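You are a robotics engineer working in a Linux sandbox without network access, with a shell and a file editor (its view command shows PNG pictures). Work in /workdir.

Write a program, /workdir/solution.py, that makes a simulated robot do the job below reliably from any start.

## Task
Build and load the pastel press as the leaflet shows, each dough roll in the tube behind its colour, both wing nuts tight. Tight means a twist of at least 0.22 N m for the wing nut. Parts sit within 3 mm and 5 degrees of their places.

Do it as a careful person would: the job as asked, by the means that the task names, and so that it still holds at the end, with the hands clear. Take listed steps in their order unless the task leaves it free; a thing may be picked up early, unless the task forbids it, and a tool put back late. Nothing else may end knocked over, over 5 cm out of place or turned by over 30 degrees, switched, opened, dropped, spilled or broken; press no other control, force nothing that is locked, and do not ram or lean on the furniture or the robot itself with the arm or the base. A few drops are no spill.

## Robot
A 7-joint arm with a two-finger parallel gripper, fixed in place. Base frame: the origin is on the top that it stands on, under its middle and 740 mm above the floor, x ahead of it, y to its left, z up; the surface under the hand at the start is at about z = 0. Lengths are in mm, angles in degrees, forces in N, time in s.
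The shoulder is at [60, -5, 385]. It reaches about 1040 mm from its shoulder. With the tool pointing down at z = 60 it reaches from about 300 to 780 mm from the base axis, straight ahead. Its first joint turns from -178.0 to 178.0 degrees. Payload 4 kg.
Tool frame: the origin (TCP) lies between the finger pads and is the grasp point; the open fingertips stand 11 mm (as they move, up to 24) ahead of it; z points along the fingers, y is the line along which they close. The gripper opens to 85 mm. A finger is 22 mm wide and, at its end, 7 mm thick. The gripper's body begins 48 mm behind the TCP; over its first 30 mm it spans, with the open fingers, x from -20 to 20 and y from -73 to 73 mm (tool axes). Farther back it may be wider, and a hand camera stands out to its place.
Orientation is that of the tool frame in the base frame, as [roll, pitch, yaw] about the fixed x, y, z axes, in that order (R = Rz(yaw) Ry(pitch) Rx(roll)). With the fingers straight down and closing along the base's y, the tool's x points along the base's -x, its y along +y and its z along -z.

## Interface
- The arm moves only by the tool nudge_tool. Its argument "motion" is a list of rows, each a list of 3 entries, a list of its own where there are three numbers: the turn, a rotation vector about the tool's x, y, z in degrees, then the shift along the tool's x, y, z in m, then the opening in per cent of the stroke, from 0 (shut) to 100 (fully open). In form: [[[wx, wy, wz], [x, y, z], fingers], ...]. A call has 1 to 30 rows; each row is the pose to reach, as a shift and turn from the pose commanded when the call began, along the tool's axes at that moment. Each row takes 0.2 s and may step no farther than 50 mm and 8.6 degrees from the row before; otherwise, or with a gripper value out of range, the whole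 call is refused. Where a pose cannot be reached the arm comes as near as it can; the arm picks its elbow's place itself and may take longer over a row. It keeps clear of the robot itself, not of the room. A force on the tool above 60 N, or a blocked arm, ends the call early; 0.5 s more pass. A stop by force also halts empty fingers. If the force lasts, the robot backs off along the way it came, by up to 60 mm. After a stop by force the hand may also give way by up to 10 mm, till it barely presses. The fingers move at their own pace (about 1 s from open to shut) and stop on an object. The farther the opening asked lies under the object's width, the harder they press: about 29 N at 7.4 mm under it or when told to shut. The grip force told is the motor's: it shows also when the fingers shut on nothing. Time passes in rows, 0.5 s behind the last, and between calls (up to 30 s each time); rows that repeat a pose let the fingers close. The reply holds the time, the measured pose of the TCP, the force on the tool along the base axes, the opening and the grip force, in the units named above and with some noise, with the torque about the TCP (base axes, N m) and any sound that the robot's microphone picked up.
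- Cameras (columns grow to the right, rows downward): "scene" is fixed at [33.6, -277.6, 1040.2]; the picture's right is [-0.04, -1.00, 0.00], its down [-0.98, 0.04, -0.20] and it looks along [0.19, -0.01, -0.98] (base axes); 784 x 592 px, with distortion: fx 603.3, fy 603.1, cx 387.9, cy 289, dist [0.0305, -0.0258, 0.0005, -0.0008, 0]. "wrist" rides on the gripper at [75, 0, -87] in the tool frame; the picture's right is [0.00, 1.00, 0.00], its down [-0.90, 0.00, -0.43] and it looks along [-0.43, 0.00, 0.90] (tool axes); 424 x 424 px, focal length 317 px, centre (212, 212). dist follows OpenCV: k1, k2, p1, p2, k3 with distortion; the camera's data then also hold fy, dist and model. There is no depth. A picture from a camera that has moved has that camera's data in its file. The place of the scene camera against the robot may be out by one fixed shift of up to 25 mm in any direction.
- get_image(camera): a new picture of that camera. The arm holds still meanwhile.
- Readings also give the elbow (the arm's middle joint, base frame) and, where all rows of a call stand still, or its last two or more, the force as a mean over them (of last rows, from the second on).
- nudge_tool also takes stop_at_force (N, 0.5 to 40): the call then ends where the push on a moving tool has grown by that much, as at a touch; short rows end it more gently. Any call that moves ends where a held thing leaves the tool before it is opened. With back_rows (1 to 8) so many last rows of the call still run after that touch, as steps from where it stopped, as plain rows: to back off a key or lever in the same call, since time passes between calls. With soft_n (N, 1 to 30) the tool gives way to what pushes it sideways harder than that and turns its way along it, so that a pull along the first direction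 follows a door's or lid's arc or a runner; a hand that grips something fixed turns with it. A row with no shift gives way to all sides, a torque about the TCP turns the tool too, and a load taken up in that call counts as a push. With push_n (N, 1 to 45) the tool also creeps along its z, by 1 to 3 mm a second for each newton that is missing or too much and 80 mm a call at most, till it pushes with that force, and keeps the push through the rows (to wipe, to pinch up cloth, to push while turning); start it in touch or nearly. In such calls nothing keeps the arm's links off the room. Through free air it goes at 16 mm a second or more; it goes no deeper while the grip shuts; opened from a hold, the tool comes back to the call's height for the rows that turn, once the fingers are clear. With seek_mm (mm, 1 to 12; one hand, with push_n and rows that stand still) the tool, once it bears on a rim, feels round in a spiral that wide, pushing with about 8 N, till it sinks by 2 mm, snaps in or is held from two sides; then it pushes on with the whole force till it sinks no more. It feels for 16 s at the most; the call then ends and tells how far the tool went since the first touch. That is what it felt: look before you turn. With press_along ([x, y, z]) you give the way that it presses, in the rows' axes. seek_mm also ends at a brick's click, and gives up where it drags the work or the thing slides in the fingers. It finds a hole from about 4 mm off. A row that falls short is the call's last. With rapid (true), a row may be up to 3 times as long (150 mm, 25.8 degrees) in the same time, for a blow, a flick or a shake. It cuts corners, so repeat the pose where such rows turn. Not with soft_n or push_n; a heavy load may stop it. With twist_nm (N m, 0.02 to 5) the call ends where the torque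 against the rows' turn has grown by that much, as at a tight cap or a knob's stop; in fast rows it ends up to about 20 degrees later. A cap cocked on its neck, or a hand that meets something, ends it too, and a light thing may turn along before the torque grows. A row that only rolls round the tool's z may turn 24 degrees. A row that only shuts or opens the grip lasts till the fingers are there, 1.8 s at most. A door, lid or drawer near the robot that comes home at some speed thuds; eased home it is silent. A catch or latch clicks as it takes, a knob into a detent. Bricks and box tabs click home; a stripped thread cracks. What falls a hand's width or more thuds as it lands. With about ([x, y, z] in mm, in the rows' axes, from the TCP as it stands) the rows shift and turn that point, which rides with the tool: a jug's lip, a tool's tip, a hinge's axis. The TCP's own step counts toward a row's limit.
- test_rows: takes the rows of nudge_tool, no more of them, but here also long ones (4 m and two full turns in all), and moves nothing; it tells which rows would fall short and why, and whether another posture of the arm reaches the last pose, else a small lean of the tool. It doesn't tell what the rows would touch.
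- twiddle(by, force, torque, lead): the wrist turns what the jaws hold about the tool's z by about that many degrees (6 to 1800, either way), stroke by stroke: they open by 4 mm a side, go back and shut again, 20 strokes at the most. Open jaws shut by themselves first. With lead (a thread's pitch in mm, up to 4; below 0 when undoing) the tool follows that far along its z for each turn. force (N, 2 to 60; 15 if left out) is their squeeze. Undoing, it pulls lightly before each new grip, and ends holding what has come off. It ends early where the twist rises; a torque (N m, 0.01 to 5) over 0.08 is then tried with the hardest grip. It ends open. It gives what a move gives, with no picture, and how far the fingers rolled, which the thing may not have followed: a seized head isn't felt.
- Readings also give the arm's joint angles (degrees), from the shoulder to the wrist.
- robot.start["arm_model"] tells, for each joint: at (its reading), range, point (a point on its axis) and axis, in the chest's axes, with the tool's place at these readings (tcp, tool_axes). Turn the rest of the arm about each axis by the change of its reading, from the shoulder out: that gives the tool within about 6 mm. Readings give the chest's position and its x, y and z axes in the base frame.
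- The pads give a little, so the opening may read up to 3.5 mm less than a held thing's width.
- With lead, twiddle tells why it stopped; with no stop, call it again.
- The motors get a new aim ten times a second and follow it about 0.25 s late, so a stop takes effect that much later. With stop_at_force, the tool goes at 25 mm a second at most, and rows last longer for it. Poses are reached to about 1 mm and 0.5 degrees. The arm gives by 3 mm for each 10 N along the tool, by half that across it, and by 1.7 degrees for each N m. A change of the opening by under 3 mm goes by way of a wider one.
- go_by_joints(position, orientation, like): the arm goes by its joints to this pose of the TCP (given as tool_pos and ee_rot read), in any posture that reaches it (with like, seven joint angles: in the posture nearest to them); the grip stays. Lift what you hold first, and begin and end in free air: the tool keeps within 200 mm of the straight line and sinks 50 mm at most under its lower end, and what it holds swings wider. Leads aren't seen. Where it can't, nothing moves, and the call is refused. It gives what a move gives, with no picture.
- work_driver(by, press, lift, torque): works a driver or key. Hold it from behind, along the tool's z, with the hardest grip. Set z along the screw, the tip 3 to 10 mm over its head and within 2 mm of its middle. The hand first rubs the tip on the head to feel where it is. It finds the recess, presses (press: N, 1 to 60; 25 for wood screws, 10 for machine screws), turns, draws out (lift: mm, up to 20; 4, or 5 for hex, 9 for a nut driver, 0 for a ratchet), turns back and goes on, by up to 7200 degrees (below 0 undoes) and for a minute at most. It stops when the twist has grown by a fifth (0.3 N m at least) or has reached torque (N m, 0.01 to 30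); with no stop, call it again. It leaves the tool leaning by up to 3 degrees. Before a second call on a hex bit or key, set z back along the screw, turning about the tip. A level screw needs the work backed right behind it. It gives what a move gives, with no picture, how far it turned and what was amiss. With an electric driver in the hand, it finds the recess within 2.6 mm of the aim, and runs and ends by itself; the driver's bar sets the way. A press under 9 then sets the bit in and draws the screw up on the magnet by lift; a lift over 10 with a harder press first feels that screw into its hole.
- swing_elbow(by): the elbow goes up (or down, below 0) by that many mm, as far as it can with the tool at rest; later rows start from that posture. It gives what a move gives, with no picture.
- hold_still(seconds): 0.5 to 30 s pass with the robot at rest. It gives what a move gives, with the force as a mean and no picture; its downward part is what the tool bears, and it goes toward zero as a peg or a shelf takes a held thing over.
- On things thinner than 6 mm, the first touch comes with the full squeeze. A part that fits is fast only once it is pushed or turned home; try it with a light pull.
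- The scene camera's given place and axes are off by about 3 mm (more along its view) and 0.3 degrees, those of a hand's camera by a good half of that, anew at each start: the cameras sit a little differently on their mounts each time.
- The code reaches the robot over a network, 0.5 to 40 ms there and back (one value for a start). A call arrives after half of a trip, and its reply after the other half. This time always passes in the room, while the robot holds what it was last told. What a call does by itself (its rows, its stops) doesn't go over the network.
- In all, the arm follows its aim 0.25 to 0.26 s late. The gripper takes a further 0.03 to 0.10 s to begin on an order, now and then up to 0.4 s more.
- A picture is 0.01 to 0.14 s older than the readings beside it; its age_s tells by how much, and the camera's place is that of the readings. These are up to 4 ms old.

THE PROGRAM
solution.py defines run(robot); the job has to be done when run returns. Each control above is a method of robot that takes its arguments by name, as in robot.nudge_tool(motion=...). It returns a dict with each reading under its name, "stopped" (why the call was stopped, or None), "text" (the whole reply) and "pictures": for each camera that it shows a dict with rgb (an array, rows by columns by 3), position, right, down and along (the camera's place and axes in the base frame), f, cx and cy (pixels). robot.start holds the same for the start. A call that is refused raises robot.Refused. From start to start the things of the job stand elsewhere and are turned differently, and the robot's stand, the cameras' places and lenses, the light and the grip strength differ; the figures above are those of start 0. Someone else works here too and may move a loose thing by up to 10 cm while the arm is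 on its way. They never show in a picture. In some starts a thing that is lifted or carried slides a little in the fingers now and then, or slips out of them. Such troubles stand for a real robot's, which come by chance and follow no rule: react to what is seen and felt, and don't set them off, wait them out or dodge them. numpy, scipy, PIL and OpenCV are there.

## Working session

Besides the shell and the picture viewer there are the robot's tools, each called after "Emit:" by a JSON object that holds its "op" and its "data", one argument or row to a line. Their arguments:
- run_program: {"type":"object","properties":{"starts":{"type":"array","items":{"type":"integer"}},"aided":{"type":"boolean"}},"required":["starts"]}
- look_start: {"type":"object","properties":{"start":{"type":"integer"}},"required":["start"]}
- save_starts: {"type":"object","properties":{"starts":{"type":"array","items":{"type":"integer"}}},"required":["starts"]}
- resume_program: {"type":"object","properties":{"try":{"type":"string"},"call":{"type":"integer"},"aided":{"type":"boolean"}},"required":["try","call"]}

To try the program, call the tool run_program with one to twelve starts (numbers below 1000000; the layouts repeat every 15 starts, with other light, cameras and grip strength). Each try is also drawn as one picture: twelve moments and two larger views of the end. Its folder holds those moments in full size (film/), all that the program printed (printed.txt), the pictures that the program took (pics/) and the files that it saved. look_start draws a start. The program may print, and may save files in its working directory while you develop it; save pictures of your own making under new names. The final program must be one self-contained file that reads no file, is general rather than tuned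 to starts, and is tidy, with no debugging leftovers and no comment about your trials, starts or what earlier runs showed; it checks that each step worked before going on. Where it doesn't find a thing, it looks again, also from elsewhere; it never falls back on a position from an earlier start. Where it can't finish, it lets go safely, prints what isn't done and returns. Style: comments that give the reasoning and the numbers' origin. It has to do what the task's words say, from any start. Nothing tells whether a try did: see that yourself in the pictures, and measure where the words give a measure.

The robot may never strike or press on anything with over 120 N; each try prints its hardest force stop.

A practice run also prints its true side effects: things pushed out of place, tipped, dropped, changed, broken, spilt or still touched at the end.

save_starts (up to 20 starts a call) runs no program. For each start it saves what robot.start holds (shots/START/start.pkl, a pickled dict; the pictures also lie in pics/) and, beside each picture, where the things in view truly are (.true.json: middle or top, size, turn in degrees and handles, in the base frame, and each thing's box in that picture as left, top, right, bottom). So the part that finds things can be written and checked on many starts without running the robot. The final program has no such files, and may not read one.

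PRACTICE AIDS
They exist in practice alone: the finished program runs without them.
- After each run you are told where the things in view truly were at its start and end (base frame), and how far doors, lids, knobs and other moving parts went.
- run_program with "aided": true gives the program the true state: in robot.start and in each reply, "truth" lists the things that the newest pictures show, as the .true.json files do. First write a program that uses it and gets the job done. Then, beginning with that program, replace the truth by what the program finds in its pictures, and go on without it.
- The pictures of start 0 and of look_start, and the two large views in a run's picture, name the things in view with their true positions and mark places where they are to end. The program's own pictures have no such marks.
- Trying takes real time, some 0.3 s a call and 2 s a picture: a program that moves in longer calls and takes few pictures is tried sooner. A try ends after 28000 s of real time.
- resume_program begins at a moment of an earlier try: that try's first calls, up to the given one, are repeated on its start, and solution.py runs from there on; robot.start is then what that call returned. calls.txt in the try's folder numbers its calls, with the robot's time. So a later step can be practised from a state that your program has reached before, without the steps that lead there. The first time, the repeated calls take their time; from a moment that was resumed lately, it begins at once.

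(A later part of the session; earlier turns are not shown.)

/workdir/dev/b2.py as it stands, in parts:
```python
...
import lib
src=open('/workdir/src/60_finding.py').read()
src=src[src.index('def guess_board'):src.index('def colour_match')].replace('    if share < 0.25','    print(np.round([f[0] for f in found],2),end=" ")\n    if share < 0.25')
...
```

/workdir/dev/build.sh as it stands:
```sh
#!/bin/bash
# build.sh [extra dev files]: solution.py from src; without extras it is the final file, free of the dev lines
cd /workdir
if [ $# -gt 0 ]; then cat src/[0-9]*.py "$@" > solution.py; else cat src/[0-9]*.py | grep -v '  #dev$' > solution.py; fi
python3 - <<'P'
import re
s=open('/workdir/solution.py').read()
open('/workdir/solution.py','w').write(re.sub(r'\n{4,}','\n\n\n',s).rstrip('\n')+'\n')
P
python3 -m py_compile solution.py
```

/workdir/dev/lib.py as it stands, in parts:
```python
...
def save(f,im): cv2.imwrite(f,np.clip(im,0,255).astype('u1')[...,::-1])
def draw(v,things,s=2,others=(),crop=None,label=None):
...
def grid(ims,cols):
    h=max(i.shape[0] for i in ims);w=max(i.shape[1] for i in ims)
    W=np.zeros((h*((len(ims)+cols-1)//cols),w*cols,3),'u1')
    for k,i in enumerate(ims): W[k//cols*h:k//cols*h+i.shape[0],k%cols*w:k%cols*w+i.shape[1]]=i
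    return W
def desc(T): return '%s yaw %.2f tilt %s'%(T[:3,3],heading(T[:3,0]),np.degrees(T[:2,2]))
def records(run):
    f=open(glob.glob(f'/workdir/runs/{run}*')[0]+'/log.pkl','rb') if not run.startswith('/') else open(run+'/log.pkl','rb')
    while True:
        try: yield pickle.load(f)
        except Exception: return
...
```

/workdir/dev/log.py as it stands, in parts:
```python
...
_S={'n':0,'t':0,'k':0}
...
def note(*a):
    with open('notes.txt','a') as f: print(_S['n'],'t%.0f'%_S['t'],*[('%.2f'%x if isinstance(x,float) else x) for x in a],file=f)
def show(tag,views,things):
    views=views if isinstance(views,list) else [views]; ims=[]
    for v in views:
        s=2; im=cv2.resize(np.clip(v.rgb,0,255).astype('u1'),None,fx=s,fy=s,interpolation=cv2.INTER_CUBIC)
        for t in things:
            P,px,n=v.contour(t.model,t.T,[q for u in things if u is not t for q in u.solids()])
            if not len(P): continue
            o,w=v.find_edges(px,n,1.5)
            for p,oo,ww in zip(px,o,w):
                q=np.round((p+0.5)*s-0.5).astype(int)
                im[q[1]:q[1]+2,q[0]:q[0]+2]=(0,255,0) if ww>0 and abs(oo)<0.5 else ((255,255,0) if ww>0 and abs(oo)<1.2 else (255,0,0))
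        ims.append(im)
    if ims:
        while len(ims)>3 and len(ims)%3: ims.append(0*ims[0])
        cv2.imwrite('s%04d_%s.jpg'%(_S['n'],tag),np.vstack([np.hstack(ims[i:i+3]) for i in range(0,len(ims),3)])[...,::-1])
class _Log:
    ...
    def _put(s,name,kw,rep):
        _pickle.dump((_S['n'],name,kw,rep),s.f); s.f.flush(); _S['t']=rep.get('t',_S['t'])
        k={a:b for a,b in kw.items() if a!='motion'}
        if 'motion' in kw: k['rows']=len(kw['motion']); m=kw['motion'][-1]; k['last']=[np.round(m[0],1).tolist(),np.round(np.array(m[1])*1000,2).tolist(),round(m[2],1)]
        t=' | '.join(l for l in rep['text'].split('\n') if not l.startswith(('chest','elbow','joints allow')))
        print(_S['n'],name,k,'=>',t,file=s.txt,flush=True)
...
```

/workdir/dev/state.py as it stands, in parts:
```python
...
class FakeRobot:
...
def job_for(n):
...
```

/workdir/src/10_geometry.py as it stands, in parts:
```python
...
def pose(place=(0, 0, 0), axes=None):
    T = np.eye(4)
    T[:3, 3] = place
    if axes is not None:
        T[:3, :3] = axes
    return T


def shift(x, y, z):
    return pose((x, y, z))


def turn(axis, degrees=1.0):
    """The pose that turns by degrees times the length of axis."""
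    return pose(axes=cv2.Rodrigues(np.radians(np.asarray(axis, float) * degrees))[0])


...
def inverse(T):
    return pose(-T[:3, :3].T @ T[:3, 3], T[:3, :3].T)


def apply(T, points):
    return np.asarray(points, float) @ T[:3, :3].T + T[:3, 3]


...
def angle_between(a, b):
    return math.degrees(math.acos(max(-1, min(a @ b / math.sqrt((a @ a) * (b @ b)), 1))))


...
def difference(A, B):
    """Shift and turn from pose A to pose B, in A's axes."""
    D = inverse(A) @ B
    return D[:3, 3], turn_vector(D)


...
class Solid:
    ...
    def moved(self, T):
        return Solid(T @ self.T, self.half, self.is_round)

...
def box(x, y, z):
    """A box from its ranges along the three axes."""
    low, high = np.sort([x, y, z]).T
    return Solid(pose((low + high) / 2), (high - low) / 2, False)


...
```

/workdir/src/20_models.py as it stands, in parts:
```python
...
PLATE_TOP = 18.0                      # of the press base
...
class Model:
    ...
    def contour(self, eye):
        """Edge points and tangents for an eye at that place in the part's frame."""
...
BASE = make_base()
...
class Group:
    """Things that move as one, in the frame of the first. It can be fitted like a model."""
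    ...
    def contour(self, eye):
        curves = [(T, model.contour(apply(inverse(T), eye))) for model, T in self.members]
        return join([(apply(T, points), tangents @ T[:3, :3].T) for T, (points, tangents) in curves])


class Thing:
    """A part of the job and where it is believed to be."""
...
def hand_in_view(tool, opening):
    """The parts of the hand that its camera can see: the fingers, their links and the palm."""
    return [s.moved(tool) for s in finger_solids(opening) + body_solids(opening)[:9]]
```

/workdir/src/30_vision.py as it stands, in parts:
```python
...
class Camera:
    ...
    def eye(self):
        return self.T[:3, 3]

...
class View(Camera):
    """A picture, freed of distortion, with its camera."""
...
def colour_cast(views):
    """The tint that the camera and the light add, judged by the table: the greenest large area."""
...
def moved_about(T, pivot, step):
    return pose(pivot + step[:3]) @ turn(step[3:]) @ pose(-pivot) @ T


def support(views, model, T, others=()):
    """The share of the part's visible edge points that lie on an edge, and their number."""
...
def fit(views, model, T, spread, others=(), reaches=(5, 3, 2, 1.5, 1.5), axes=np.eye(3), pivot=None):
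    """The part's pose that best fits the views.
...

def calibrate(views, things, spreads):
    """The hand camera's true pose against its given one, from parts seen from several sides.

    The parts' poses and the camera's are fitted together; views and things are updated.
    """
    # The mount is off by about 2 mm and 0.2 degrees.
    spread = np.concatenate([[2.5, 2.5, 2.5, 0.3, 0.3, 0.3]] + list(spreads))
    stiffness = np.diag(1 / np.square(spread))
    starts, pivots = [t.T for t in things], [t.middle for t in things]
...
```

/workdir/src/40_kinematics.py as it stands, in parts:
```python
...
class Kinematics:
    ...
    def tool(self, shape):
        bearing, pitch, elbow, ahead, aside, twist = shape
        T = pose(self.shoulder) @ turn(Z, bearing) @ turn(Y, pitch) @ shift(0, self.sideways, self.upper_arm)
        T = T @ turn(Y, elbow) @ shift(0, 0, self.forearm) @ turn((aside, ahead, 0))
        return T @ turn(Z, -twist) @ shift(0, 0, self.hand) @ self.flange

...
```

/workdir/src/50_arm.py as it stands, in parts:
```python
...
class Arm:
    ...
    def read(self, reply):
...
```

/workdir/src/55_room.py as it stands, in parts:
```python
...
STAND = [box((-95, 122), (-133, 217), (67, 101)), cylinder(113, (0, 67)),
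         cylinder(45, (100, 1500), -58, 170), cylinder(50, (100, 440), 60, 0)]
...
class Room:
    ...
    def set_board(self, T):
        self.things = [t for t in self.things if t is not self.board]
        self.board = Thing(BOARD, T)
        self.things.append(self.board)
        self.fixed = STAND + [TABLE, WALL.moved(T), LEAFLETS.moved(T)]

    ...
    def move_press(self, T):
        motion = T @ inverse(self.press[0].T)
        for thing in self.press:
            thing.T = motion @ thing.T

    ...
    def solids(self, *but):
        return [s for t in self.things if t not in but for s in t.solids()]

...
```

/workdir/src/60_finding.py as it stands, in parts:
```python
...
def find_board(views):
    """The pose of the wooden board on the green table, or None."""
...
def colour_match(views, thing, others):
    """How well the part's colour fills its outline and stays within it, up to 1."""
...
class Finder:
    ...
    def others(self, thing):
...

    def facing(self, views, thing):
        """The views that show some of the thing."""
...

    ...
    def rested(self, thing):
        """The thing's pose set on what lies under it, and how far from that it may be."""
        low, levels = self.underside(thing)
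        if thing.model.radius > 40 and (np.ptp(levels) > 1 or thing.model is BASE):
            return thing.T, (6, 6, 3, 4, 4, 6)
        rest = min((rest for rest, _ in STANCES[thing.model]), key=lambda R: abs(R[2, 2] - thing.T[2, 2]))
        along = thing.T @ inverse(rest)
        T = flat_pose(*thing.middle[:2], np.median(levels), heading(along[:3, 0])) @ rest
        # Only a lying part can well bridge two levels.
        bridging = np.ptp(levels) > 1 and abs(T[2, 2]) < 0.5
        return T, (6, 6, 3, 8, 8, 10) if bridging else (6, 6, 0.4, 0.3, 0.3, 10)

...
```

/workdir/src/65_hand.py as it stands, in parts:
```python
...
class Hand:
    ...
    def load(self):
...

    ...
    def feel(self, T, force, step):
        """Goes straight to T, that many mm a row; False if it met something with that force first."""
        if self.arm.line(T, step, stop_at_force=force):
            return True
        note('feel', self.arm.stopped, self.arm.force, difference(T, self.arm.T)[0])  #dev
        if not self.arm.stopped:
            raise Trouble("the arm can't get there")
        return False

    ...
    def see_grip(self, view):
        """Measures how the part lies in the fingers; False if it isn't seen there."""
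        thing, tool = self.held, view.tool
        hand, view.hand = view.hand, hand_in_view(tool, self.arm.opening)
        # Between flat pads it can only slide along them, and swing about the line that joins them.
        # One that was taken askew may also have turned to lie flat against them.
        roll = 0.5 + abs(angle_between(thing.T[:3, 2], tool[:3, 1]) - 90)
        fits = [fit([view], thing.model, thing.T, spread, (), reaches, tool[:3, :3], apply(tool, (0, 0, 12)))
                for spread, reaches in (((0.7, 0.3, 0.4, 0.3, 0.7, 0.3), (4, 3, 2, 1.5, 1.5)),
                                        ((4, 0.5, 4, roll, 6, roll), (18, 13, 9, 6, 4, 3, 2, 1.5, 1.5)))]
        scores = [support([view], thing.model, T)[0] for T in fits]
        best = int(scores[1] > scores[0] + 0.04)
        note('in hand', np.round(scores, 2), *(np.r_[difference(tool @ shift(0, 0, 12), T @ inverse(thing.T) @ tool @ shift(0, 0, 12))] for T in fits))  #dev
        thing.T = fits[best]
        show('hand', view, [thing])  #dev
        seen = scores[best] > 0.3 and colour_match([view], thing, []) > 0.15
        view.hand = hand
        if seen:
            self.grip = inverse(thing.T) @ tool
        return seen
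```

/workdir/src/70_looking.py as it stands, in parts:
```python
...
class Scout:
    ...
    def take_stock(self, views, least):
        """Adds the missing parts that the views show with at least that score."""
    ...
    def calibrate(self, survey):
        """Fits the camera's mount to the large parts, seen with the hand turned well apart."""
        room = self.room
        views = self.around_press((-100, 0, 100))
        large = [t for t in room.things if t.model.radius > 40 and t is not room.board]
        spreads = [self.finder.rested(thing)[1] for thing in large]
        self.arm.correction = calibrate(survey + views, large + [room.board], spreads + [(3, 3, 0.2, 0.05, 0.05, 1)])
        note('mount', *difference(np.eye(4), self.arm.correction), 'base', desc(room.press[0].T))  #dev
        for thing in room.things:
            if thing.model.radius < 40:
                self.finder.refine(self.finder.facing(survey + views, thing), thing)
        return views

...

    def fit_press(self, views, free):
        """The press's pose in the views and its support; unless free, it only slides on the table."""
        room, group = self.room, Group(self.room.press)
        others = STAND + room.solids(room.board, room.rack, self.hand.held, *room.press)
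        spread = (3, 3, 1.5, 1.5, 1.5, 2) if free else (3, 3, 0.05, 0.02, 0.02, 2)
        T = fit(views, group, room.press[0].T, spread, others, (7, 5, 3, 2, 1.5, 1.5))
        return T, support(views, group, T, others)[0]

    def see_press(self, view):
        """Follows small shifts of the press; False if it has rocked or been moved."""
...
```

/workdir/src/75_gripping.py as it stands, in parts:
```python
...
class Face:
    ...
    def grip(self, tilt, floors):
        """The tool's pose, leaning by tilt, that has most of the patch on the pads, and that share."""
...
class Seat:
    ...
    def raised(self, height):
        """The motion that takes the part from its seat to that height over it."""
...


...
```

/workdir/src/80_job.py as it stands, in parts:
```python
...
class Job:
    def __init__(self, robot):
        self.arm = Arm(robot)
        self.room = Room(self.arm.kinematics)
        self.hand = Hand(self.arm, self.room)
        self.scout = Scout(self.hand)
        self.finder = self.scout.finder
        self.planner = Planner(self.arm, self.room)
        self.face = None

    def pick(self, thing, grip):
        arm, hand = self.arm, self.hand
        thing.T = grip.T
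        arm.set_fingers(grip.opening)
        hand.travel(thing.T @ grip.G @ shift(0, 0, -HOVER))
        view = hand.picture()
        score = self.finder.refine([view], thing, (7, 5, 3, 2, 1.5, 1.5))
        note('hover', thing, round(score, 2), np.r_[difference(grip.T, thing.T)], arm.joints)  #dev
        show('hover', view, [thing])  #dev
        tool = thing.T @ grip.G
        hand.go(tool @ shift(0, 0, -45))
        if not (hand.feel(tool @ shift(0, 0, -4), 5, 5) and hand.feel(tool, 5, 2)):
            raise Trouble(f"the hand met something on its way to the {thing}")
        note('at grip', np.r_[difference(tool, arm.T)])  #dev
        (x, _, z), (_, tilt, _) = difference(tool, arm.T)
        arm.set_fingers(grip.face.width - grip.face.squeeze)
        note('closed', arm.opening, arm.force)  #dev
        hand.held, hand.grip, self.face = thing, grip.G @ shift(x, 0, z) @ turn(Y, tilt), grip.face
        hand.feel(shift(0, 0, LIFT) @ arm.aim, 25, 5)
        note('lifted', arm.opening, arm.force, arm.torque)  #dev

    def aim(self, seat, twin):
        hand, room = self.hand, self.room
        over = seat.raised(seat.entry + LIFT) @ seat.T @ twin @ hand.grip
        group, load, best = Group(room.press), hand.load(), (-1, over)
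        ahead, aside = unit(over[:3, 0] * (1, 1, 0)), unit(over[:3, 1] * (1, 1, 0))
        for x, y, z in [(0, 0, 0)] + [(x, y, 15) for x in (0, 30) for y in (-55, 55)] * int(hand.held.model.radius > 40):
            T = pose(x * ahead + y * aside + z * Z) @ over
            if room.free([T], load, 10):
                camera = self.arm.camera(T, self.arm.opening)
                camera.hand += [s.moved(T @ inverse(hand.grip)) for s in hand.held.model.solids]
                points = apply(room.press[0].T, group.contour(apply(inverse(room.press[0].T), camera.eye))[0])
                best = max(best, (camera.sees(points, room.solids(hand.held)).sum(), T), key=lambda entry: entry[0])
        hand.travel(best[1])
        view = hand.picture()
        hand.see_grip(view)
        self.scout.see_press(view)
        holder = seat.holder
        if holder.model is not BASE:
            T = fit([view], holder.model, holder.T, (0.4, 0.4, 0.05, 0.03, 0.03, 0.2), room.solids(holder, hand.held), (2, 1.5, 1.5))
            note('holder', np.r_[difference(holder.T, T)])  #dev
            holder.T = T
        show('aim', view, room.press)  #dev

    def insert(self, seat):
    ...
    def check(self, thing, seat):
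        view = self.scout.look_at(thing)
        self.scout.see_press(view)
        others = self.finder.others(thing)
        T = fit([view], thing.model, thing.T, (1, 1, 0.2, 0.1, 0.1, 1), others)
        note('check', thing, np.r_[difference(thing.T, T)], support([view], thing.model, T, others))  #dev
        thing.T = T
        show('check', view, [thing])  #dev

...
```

View /workdir/v/a.jpg

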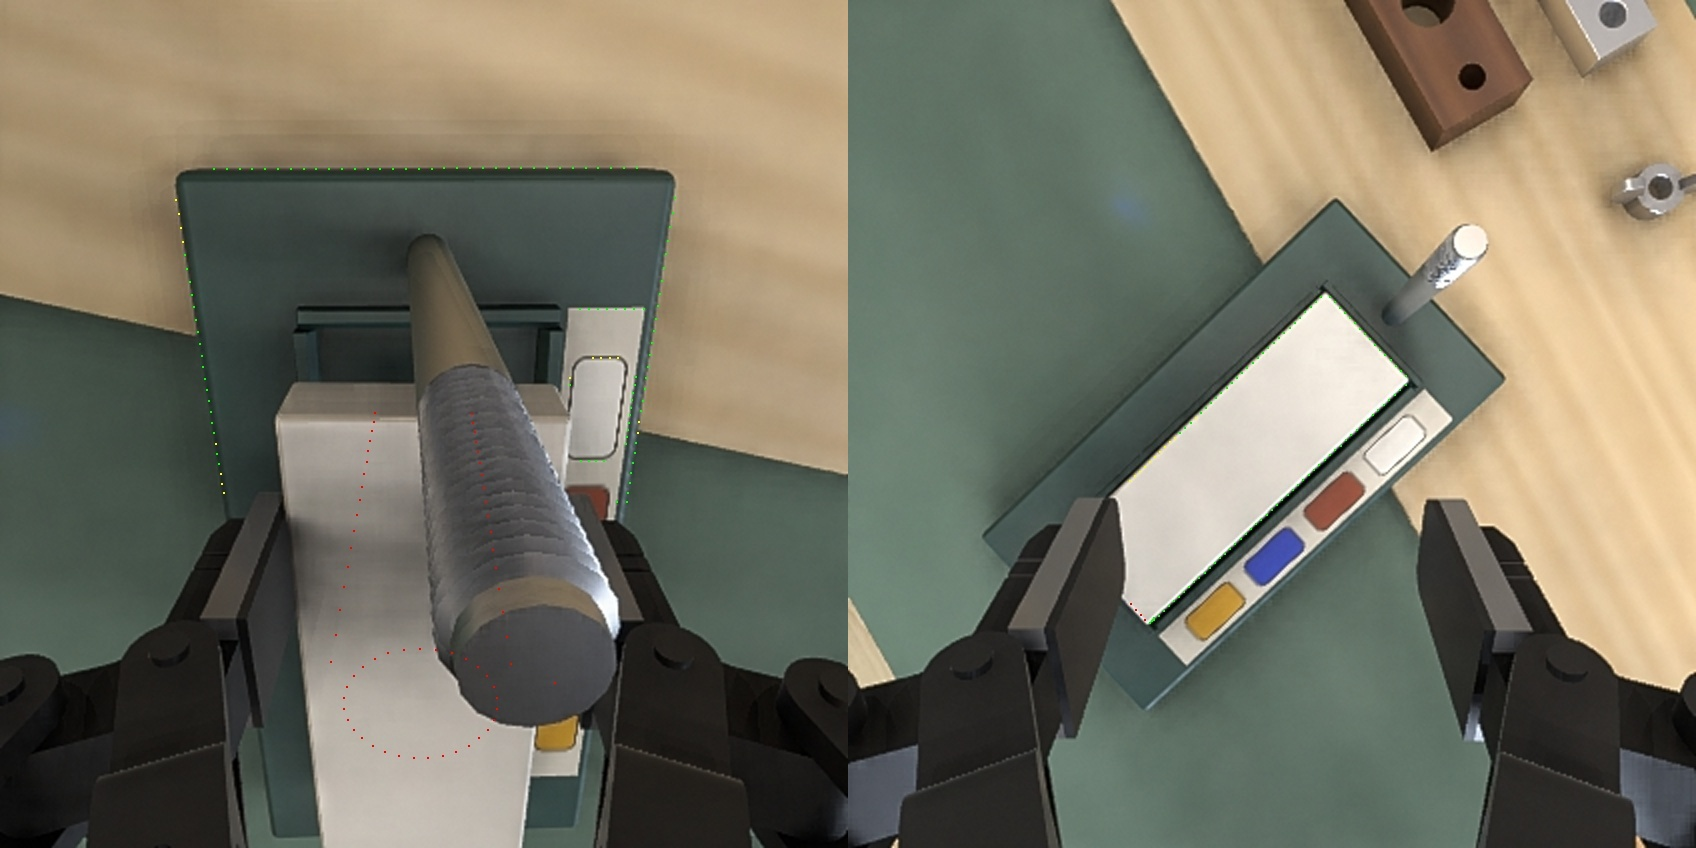

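```bash
cd /workdir && cat dev/state.py | head -60; cat > dev/b3.py <<'P'
exec(open('/workdir/dev/lib.py').read())
R=list(records('012_start8'))
views=[];op=85
for n,name,kw,rep in R:
    if 'grip_width' in rep: op=rep['grip_width']
    if name=='get_image' and n<=19:
        v=View(rep['pictures']['wrist']); v.hand=hand_in_view(v.tool,op); views.append(v)
print(len(views))
T0=pose((521.98,-94.33,3.99))@turn((-3.09,0.57,0))@turn(Z,-76.9)
print(desc(T0))
for v in views: v.T=v.given@pose((-0.68,-0.45,1.44))@turn((0.08,-0.1,-0.19))
for vs in (views[:6],views[6:]):
  for a,b in product((-1.5,0,1.5),repeat=2):
    T=fit(vs,BASE,moved_about(T0,apply(T0,(0,0,18)),np.r_[0,0,0,a,b,0]),(6,6,3,4,4,6),STAND,(5,3,2,1.5,1.5))
    print(a,b,desc(T),'%.3f'%support(vs,BASE,T,STAND)[0])
save('v/a.jpg',grid([draw(v,[Thing(BASE,T)],2) for v in views[6:8]],2))
P
python3 dev/b3.py
```

```text
import sys; sys.path.insert(0,'/workdir/dev')
from f1 import *
import lib
class FakeRobot:
    def __init__(s,st): s.start=st
BY={m.name:m for m in (BOARD,RACK,BASE,SLAB,BLOCK,BAR,TUBE,ROLL,RAM,NUT)}
def job_for(n):
    d=glob.glob(f'runs/00[89]_start{n}')[0]; st,views,truth=load(d)
    job=Job(FakeRobot(st)); room=job.room; f=f'dev/cache/{n}.pkl'
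    try:
        B,things=L(f); room.set_board(B)
        room.things+=[Thing(BY[m],T,c) for m,T,c in things]
        room.rack=next(t for t in room.things if t.model is RACK); room.press=[t for t in room.things if t.model is BASE]
    except FileNotFoundError:
        room.set_board(find_board(views)); job.scout.take_stock(views,0.45); job.scout.take_stock(views,0.3)
        pickle.dump((room.board.T,[(t.model.name,t.T,t.colour) for t in room.things if t is not room.board]),open(f,'wb'))
    room.set_clutter(Clutter(views,room))
    return job
if __name__=='__main__':
    for n in sys.argv[1:]: print(n,[(m.name,c) for m,c in job_for(n).scout.missing()])
8
[521.98 -94.33   3.99] yaw -76.87 tilt [0.57 3.09]
-1.5 -1.5 [521.85 -94.24   5.6 ] yaw -76.63 tilt [-0.47  2.29] 0.883
-1.5 0 [521.85 -94.24   5.6 ] yaw -76.63 tilt [-0.47  2.29] 0.883
-1.5 1.5 [521.35 -94.63   3.37] yaw -76.63 tilt [1.39 4.01] 0.664
0 -1.5 [521.85 -94.24   5.6 ] yaw -76.63 tilt [-0.47  2.29] 0.883
0 0 [521.85 -94.24   5.59] yaw -76.63 tilt [-0.47  2.29] 0.883
0 1.5 [521.86 -94.28   5.49] yaw -76.71 tilt [-0.33  2.3 ] 0.874
1.5 -1.5 [521.85 -94.24   5.59] yaw -76.63 tilt [-0.47  2.29] 0.883
1.5 0 [521.85 -94.24   5.59] yaw -76.63 tilt [-0.47  2.29] 0.883
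1.5 1.5 [521.85 -94.24   5.6 ] yaw -76.63 tilt [-0.47  2.29] 0.883
-1.5 -1.5 [521.9  -94.07   5.06] yaw -76.58 tilt [-0.67  2.41] 0.678
-1.5 0 [521.38 -94.14   3.59] yaw -76.60 tilt [1.41 2.99] 0.601
-1.5 1.5 [521.36 -94.1    3.43] yaw -76.59 tilt [2.04 2.98] 0.604
0 -1.5 [523.99 -93.6    5.18] yaw -76.46 tilt [-1.65  2.16] 0.644
0 0 [521.44 -94.17   4.71] yaw -76.55 tilt [-0.52  2.49] 0.711
0 1.5 [521.34 -94.06   3.44] yaw -76.53 tilt [1.96 2.93] 0.607
1.5 -1.5 [524.25 -93.55   5.25] yaw -76.36 tilt [-1.84  2.1 ] 0.634
1.5 0 [521.42 -94.17   4.68] yaw -76.54 tilt [-0.51  2.49] 0.714
1.5 1.5 [521.38 -94.14   3.61] yaw -76.62 tilt [1.37 2.92] 0.604
```

```bash
cd /workdir && cat dev/f1.py | head -40; sed -n 12,20p runs/012_start8/log.txt | cut -c1-330
```

```text
import sys; sys.path.insert(0,'/workdir/dev')
from lib import *
import time
def load(d):
    recs=list(records('/workdir/'+d)); st=recs[0][3]
    views=[View(r['pictures']['wrist']) for n,name,kw,r in recs if name=='get_image' and 'wrist' in r['pictures']]
    for v in views: v.hand=hand_in_view(v.tool,85)
    cast=colour_cast(views)
    for v in views: v.tone-=cast.astype('f4')
    truth=list(st['truth'])
    for r in recs:
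        for t in r[3].get('truth',[]):
            if 'nut' in t['name'] and not any(u['centre']==t['centre'] for u in truth): truth.append(t)
    return st,views,truth
if __name__=='__main__':
  for d in sorted(glob.glob('runs/00[89]_*'),key=lambda d:d[-2:]):
    if len(sys.argv)>1 and d[-2:] not in sys.argv[1:]: continue
    st,views,truth=load(d); t0=time.time()
    room=Room(None); B=find_board(views)
    room.set_board(B); f=Finder(room); grid_=Map(B,(-620,620),(-400,250),3)
    out=f'{d[-2:]} board {support(views,BOARD,B,STAND)[0]:.2f}'
    for model,col,n in [(m,None,n) for m,n in ((BASE,1),(RACK,1),(BLOCK,1),(BAR,1),(SLAB,1),(TUBE,4))]+[(ROLL,c,1) for c in DOUGH]+[(RAM,None,4),(NUT,None,2)]:
        c=f.candidates(views,model,col,grid_,n+3); out+=f' |{(col or model.name)[:3]}'
        k=0
        for s,t in c:
            if any(np.linalg.norm(t.middle-u.middle)<14 and u.model is model for u in room.things): continue
            tr=[u for u in truth if model.name in u['name']]
            e=min([np.linalg.norm(t.middle-u['centre']) for u in tr]+[99])
            if k<n:
                room.things.append(t)
                if model is RACK: room.rack=t
                out+=f' {s*100:.0f}'+(f'!{e:.0f}' if e>3.5 and tr else '')+({0:'L',-1:'I'}.get(round(t.T[2,2]),''))
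            elif k==n: out+=f' ({s*100:.0f})'
            k+=1
    print(out,f'{time.time()-t0:.0f}s',flush=True)
    if len(sys.argv)>1: save('v/a.png',grid([draw(v,room.things,1.5 and 2,STAND) for v in views],3))
11 get_image {'camera': 'wrist'} => taken
12 nudge_tool {'rows': 5, 'last': [[-0.1, -0.1, 0.1], [17.41, -78.39, 43.01], 100.0]} => t: 48.7 | tool_pos: [507.9, -63.4, 245.1] | ee_rot: [179.8, -25.4, -59.9] | contact_force: [-0.1, 0.2, 0.9] | mean force: [0.4, -0.21, -0.19] | wrist_torque: [-0.01, 0.01, 0.02] | grip_width: 85.4 | finger_force: 0.0 | joint angles: [-5.7, 2
13 get_image {'camera': 'wrist'} => taken
14 nudge_tool {'rows': 9, 'last': [[21.0, -35.1, -22.1], [99.8, 15.15, 70.11], 100.0]} => t: 51.3 | tool_pos: [555.3, -175.9, 224.7] | ee_rot: [-162.8, 6.6, -32.9] | contact_force: [-0.3, -0.3, -0.4] | mean force: [-0.17, -0.42, 0.61] | wrist_torque: [0.02, 0.0, -0.03] | grip_width: 85.4 | finger_force: 0.1 | joint angles: [-57.
15 get_image {'camera': 'wrist'} => taken
16 nudge_tool {'rows': 3, 'last': [[0.0, 0.0, 0.0], [-2.74, -7.09, -22.92], 100.0]} => t: 52.6 | tool_pos: [556.0, -175.9, 249.6] | ee_rot: [-162.9, 6.6, -32.9] | contact_force: [0.4, 0.3, -0.6] | mean force: [-0.09, -0.09, 0.44] | wrist_torque: [0.01, 0.02, 0.05] | grip_width: 85.4 | finger_force: 0.1 | joint angles: [-57.3, 54
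17 go_by_joints {'position': [np.float64(554.9588187745709), np.float64(-175.70571431667716), np.float64(248.9122420439394)], 'orientation': [np.float64(-162.79936668551858), np.float64(6.458365390660855), np.float64(-32.960139400637615)], 'like': [np.float64(-29.895964169589465), np.float64(40.820949714654276), np.float64(0.0),
18 nudge_tool {'rows': 24, 'last': [[-28.2, -24.2, -151.4], [-147.18, -78.03, 64.64], 100.0]} => t: 61.3 | tool_pos: [479.2, -15.2, 227.4] | ee_rot: [179.8, 10.4, 119.9] | contact_force: [-0.1, 0.9, -0.6] | mean force: [-0.37, 0.02, -0.14] | wrist_torque: [-0.01, 0.02, 0.02] | grip_width: 85.4 | finger_force: 0.0 | joint angles:
19 get_image {'camera': 'wrist'} => taken
```

```bash
cd /workdir && cat > dev/b4.py <<'P'
import sys; sys.path.insert(0,'/workdir/dev')
from state import *
for n in range(15,30):
    st,views,truth=load(glob.glob(f'runs/00[89]_start{n}')[0])
    job=job_for(n); base=job.room.press[0]; B=job.room.board.T
    vs=job.finder.facing(views,base); ot=job.finder.others(base)
    res=[]
    for a,b in product((-1.5,0,1.5),repeat=2):
        T=fit(vs,BASE,moved_about(base.T,apply(base.T,(0,0,18)),np.r_[0,0,0,a,b,0]),(6,6,3,4,4,6),ot,(5,3,2,1.5,1.5))
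        res.append((support(vs,BASE,T,ot)[0],T))
    s,T=max(res,key=lambda r:r[0]); t=[u for u in truth if 'base' in u['name']]
    feet=apply(T,[(x,y,0) for x in (-100,100) for y in (-45,45)]); fb=apply(inverse(B),feet)
    on=np.minimum(380-np.abs(fb[:,0]),115-np.abs(fb[:,1]))
    print(n%15,'%.2f>%.2f'%(support(vs,BASE,base.T,ot)[0],s),'nbest',sum(r[0]>s-0.01 for r in res),'z %.1f'%T[2,3],'tilt(base axes)',np.degrees(T[2,:2]).round(1),'feet z',feet[:,2].round(1),'on',on.round(0),t and (t[0]['tilt'],t[0]['foot_top_z'],(apply(T,(0,0,70))-t[0]['centre']).round(1)))
P
python3 dev/b4.py
```

```text
0 0.78>0.78 nbest 9 z 5.1 tilt(base axes) [-1.8  0.7] feet z [7.6 8.7 1.5 2.5] on [  78.  114. -105.  -68.] (2, [2.0, 150.0], array([ 0.2,  1.4, -1. ]))
1 0.84>0.84 nbest 9 z 9.7 tilt(base axes) [-0.3 -0.2] feet z [10.3 10.   9.4  9.1] on [ 25. 115.  26. 114.] (0, [8.0, 148.0], array([-0.9, -0.1,  1.7]))
2 0.79>0.81 nbest 7 z 9.1 tilt(base axes) [-0.1 -0.2] feet z [9.4 9.2 9.  8.7] on [ 25. 115.  25. 115.] (0, [8.0, 148.0], array([ 1.1, -1.7,  1.1]))
3 0.85>0.85 nbest 7 z -7.8 tilt(base axes) [-0.9 -0.4] feet z [-5.9 -6.5 -9.2 -9.8] on [-114.  -28. -170.  -83.] (0, [0.0, 140.0], array([ 0.8,  1.1, -7.8]))
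4 0.83>0.83 nbest 9 z 9.2 tilt(base axes) [-1.   0.1] feet z [10.9 11.1  7.3  7.4] on [113. 108. -83. -78.] (1, [4.0, 149.0], array([-1.6, -0.1,  2.2]))
5 0.91>0.92 nbest 9 z 4.3 tilt(base axes) [1.9 1.2] feet z [-0.1  1.9  6.7  8.6] on [-145.  -68.  -41.   36.] (2, [0.0, 149.0], array([-0.1,  0.6,  0.2]))
6 0.90>0.90 nbest 9 z 6.5 tilt(base axes) [-1.4  0.5] feet z [8.5 9.3 3.6 4.5] on [ 97. 113. -98. -78.] (1, [3.0, 149.0], array([-0. ,  1.6,  0.5]))
7 0.82>0.82 nbest 9 z 5.7 tilt(base axes) [-0.5 -0.1] feet z [6.7 6.5 4.8 4.7] on [ 25. 115.  26. 114.] (0, [8.0, 148.0], array([-1.7,  1.8, -2.3]))
8 0.76>0.76 nbest 8 z 3.5 tilt(base axes) [ 2.7 -0.1] feet z [-1.2 -1.4  8.4  8.2] on [-140. -162.   54.   32.] (2, [0.0, 149.0], array([ 2.2,  2.3, -0.6]))
9 0.90>0.90 nbest 9 z 8.2 tilt(base axes) [ 0.1 -0. ] feet z [8.  8.  8.4 8.3] on [ 26. 114.  25. 115.] (0, [8.0, 148.0], array([-0.3, -0.1,  0.2]))
10 0.89>0.90 nbest 9 z 4.7 tilt(base axes) [-2.8  0.2] feet z [ 9.5  9.8 -0.4 -0.1] on [  81.   91. -118. -107.] (3, [0.0, 151.0], array([ 0.4,  0.3, -0.4]))
11 0.74>0.74 nbest 8 z 7.4 tilt(base axes) [1.2 1.6] feet z [ 4.   6.5  8.4 10.8] on [-86. -76. 113. 108.] (1, [4.0, 149.0], array([1.5, 1.7, 0.4]))
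12 0.78>0.78 nbest 9 z 4.9 tilt(base axes) [2.2 0.6] feet z [0.6 1.5 8.3 9.2] on [-149. -104.   23.   68.] (2, [0.0, 150.0], array([ 0. ,  0.5, -0.1]))
13 0.76>0.77 nbest 9 z -0.6 tilt(base axes) [ 1.2 -0.1] feet z [-2.6 -2.8  1.5  1.4] on [-97. -96. 103. 103.] (1, [4.0, 149.0], array([-1.5, -1.1, -6.6]))
14 0.80>0.80 nbest 8 z 5.4 tilt(base axes) [0.9 1.4] feet z [2.7 4.9 6.  8.2] on [-65. -72.  96. 103.] (1, [5.0, 149.0], array([ 0.7,  2.1, -1.6]))
```

```bash
cd /workdir && python3 - <<'P'
import re
s=open('src/30_vision.py').read()
s=s.replace('''def calibrate(views, things, spreads):''','''def fit_tall(views, model, T, spread, others):
    """The best fit of the press and its support, begun from several tilts.

    A degree of tilt moves the studs' ends by 2.4 mm, which takes them out of the edges' reach.
    """
    tilts = [(0, 0)] + [(1.4 * math.cos(a), 1.4 * math.sin(a)) for a in np.arange(6) * math.pi / 3]
    foot = apply(T, PLATE_TOP * Z)
    fits = [fit(views, model, moved_about(T, foot, np.r_[0, 0, 0, tilt, 0]), spread, others) for tilt in tilts]
    return max(((T, support(views, model, T, others)[0]) for T in fits), key=lambda entry: entry[1])


def calibrate(views, things, spreads):''')
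open('src/30_vision.py','w').write(s)
P
cat > dev/b3.py <<'P'
import sys; sys.path.insert(0,'/workdir/dev')
from state import *
R=list(records('012_start8'))
views={};op=85
for n,name,kw,rep in R:
    if 'grip_width' in rep: op=rep['grip_width']
    if name=='get_image':
        v=View(rep['pictures']['wrist']); v.hand=hand_in_view(v.tool,op); views[n]=v
V=[v for n,v in views.items() if n<=19]
cast=colour_cast(V[:5])
for v in views.values(): v.tone-=cast
job=Job(FakeRobot(R[0][3])); room=job.room
room.set_board(find_board(V[:5])); job.scout.take_stock(V[:5],0.5)
base=room.press[0]; print(desc(base.T))
large=[t for t in room.things if t.model.radius>40 and t is not room.board]
for k in range(2):
    base.T,s=fit_tall(V,BASE,base.T,(6,6,3,4,4,6),job.finder.others(base)); print(desc(base.T),s)
    spreads=[job.finder.rested(t)[1] for t in large]
    C=calibrate(V,large+[room.board],spreads+[(3,3,0.2,0.05,0.05,1)])
    print(*difference(np.eye(4),C),desc(base.T),support(V,BASE,base.T,job.finder.others(base)))
    for t in large+[room.board]: print('  ',t,desc(t.T),'%.2f'%support(V,t.model,t.T,job.finder.others(t))[0])
pickle.dump((C,base.T),open('dev/cache/c012.pkl','wb'))
for v in views.values(): v.T=v.given@C
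for n in (29,36,48,58,68,78,88):
    T,s=fit_tall([views[n]],BASE,base.T,(3,3,3,2,2,2),STAND+[box((-106,106),(-22,22),(34,56)).moved(base.T)]*(n>50))
    print(n,np.r_[difference(base.T,T)],'%.2f %.2f'%(support([views[n]],BASE,base.T,STAND)[0],s))
save('v/a.jpg',grid([draw(v,[base],2) for v in (views[15],views[19])],2))
P
python3 dev/b3.py
```

```text
[521.57 -94.58   3.66] yaw -77.41 tilt [1.45 4.34]
[521.57 -94.68   5.39] yaw -77.58 tilt [-0.17  2.44] 0.6491031227353157
[ 0.51 -0.06  1.92] [ 0.11 -0.21 -0.16] [521.38 -94.37   5.09] yaw -76.71 tilt [-0.64  2.35] (np.float64(0.8732862398111949), 2135)
   base [521.38 -94.37   5.09] yaw -76.71 tilt [-0.64  2.35] 0.87
   rack [ 195.36 -242.48    9.06] yaw 179.97 tilt [ 0.02 -0.21] 0.93
   block [ 705.14 -262.66    8.88] yaw -179.97 tilt [0.01 0.64] 0.95
   bar [ 700.01 -332.86    8.4 ] yaw -179.93 tilt [-0.01  1.21] 0.86
   slab [ 700.12 -182.21    8.29] yaw -179.93 tilt [ 0.11 -0.34] 0.87
   board [ 449.72 -262.41   -0.05] yaw -179.98 tilt [-0.02  0.02] 0.95
[521.38 -94.37   5.09] yaw -76.71 tilt [-0.64  2.35] 0.8740649528321403
[ 0.58 -0.12  2.18] [ 0.12 -0.22 -0.16] [521.41 -94.41   4.9 ] yaw -76.71 tilt [-0.64  2.35] (np.float64(0.8744695831349109), 2137)
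   base [521.41 -94.41   4.9 ] yaw -76.71 tilt [-0.64  2.35] 0.87
   rack [ 195.31 -242.53    8.65] yaw 179.96 tilt [ 0.01 -0.16] 0.92
   block [ 705.19 -262.76    8.52] yaw -179.99 tilt [0.04 0.64] 0.95
   bar [ 700.09 -333.07    7.92] yaw -179.94 tilt [-0.01  1.43] 0.87
   slab [ 700.17 -182.28    7.92] yaw -179.96 tilt [ 0.15 -0.41] 0.87
   board [ 449.77 -262.47   -0.25] yaw -179.98 tilt [-0.01  0.02] 0.95
29 [ 0.12  0.21 -0.29  0.03 -0.14 -0.05] 0.69 0.80
36 [-0.02  0.3  -1.13 -0.08  0.3  -0.01] 0.82 0.95
48 [ 0.01  0.19 -0.31  0.09  0.08 -0.07] 0.69 0.74
58 [-0.38 -0.   -1.   -0.05  0.13  0.  ] 0.90 0.95
68 [-0.28  0.24 -1.64  0.04  0.13  0.03] 0.71 0.88
78 [ 0.14  0.1  -0.99 -0.01 -0.31  0.  ] 0.82 0.91
88 [-0.2  -0.06 -1.29 -0.83 -0.   -0.  ] 0.76 0.92
```

```bash
cd /workdir && python3 - <<'P'
s=open('src/70_looking.py').read()
a=s.index('    def fit_press(self')
s=s[:a]+'''    def fit_press(self, views):
        """Moves the press to where the views show it, and gives the support of its base there."""
        room, base = self.room, self.room.press[0]
        others = STAND + room.solids(room.board, room.rack, self.hand.held, base)
        T, score = fit_tall(views, BASE, base.T, (2, 2, 0.7, 0.7, 0.7, 1.5), others)
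        note('press', len(views), round(score, 2), np.r_[difference(base.T, T)], desc(T))  #dev
        if score > 0.5:
            room.move_press(T)
        return score
'''
s=s.replace('''        large = [t for t in room.things if t.model.radius > 40 and t is not room.board]
        spreads = [self.finder.rested(thing)[1] for thing in large]
        self.arm.correction = calibrate(survey + views, large + [room.board], spreads + [(3, 3, 0.2, 0.05, 0.05, 1)])
        note('mount', *difference(np.eye(4), self.arm.correction), 'base', desc(room.press[0].T))  #dev
''','''        base, large = room.press[0], [t for t in room.things if t.model.radius > 40 and t is not room.board]
        for _ in range(2):
            spreads = [self.finder.rested(thing)[1] for thing in large]
            base.T = fit_tall(survey + views, BASE, base.T, spreads[large.index(base)], self.finder.others(base))[0]
            self.arm.correction = calibrate(survey + views, large + [room.board], spreads + [(3, 3, 0.01, 0.01, 0.01, 1)])
            note('mount', *difference(np.eye(4), self.arm.correction), 'base', desc(base.T))  #dev
''')
open('src/70_looking.py','w').write(s)
s=open('src/60_finding.py').read()
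s=s.replace("(6, 6, 0.4, 0.3, 0.3, 10)","(6, 6, 0.4, 0.05, 0.05, 10)")
open('src/60_finding.py','w').write(s)
s=open('src/65_hand.py').read()
a=s.index("        roll = 0.5 + abs(angle_between"); b=s.index("        thing.T = fits[best]")
s=s[:a]+'''        roll = 0.5 + abs(angle_between(thing.T[:3, 2], tool[:3, 1]) - 90)
        along = 4 if thing.model.radius > 40 else 0.3
        fits = [fit([view], thing.model, thing.T, spread, (), reaches, tool[:3, :3], apply(tool, (0, 0, 12)))
                for spread, reaches in (((0.3, 0.2, 0.3, 0.2, 0.3, 0.2), (4, 3, 2, 1.5, 1.5)),
                                        ((along, 0.3, 4, roll, 3, roll), (18, 13, 9, 6, 4, 3, 2, 1.5, 1.5)))]
        scores = [support([view], thing.model, T)[0] for T in fits]
        best = int(scores[1] > scores[0] + 0.1)
        note('in hand', np.round(scores, 2), *(np.r_[difference(tool @ shift(0, 0, 12), T @ inverse(thing.T) @ tool @ shift(0, 0, 12))] for T in fits), colour_match([view], thing, []), truly(thing))  #dev
'''+s[b:]
s=s.replace("seen = scores[best] > 0.3 and colour_match([view], thing, []) > 0.15","seen = scores[best] > 0.3")
open('src/65_hand.py','w').write(s)
s=open('src/80_job.py').read()
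s=s.replace("group, load, best = Group(room.press), hand.load(), (-1, over)","load, best = hand.load(), (-1, over)")
s=s.replace("group.contour(","BASE.contour(")
s=s.replace("""        hand.see_grip(view)
        self.scout.see_press(view)
""","""        hand.see_grip(view)
        self.scout.fit_press(self.recent + [view])
""")
s=s.replace("""        self.scout.see_press(view)
        others =""","""        self.recent = [view]
        self.scout.fit_press([view])
        others =""")
s=s.replace("        self.face = None\n","        self.face = None\n        self.recent = []\n")
s=s.replace("support([view], thing.model, T, others))  #dev","'%.2f'%support([view], thing.model, T, others)[0], truly(thing))  #dev")
s=s.replace("np.r_[difference(grip.T, thing.T)], arm.joints)","np.r_[difference(grip.T, thing.T)], truly(thing))")
s=s.replace("hand.feel(seat.raised(entry - 5)","hand.feel(seat.raised(entry - 5)")
open('src/80_job.py','w').write(s)
s=open('src/65_hand.py').read()
s=s.replace("note('feel', self.arm.stopped, self.arm.force,","note('feel', (self.arm.stopped or '')[15:50], self.arm.force,")
open('src/65_hand.py','w').write(s)
s=open('dev/log.py').read()
s=s.replace("def show(","""def truly(thing):
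    c=[t for t in _S.get('truth',[]) if thing.model.name in t['name'] and (thing.colour or '') in t['name']]
    if not c: return 'T?'
    t=min(c,key=lambda t:np.linalg.norm(thing.middle-t['centre']))
    return 'T%s t%d'%((t['centre']-thing.middle).round(1),t['tilt'])
def show(""")
s=s.replace("_S['t']=rep.get('t',_S['t'])","_S['t']=rep.get('t',_S['t']); _S['truth']=rep.get('truth') or _S.get('truth',[])")
open('dev/log.py','w').write(s)
P
dev/build.sh dev/log.py
```

```text
(no output)
```

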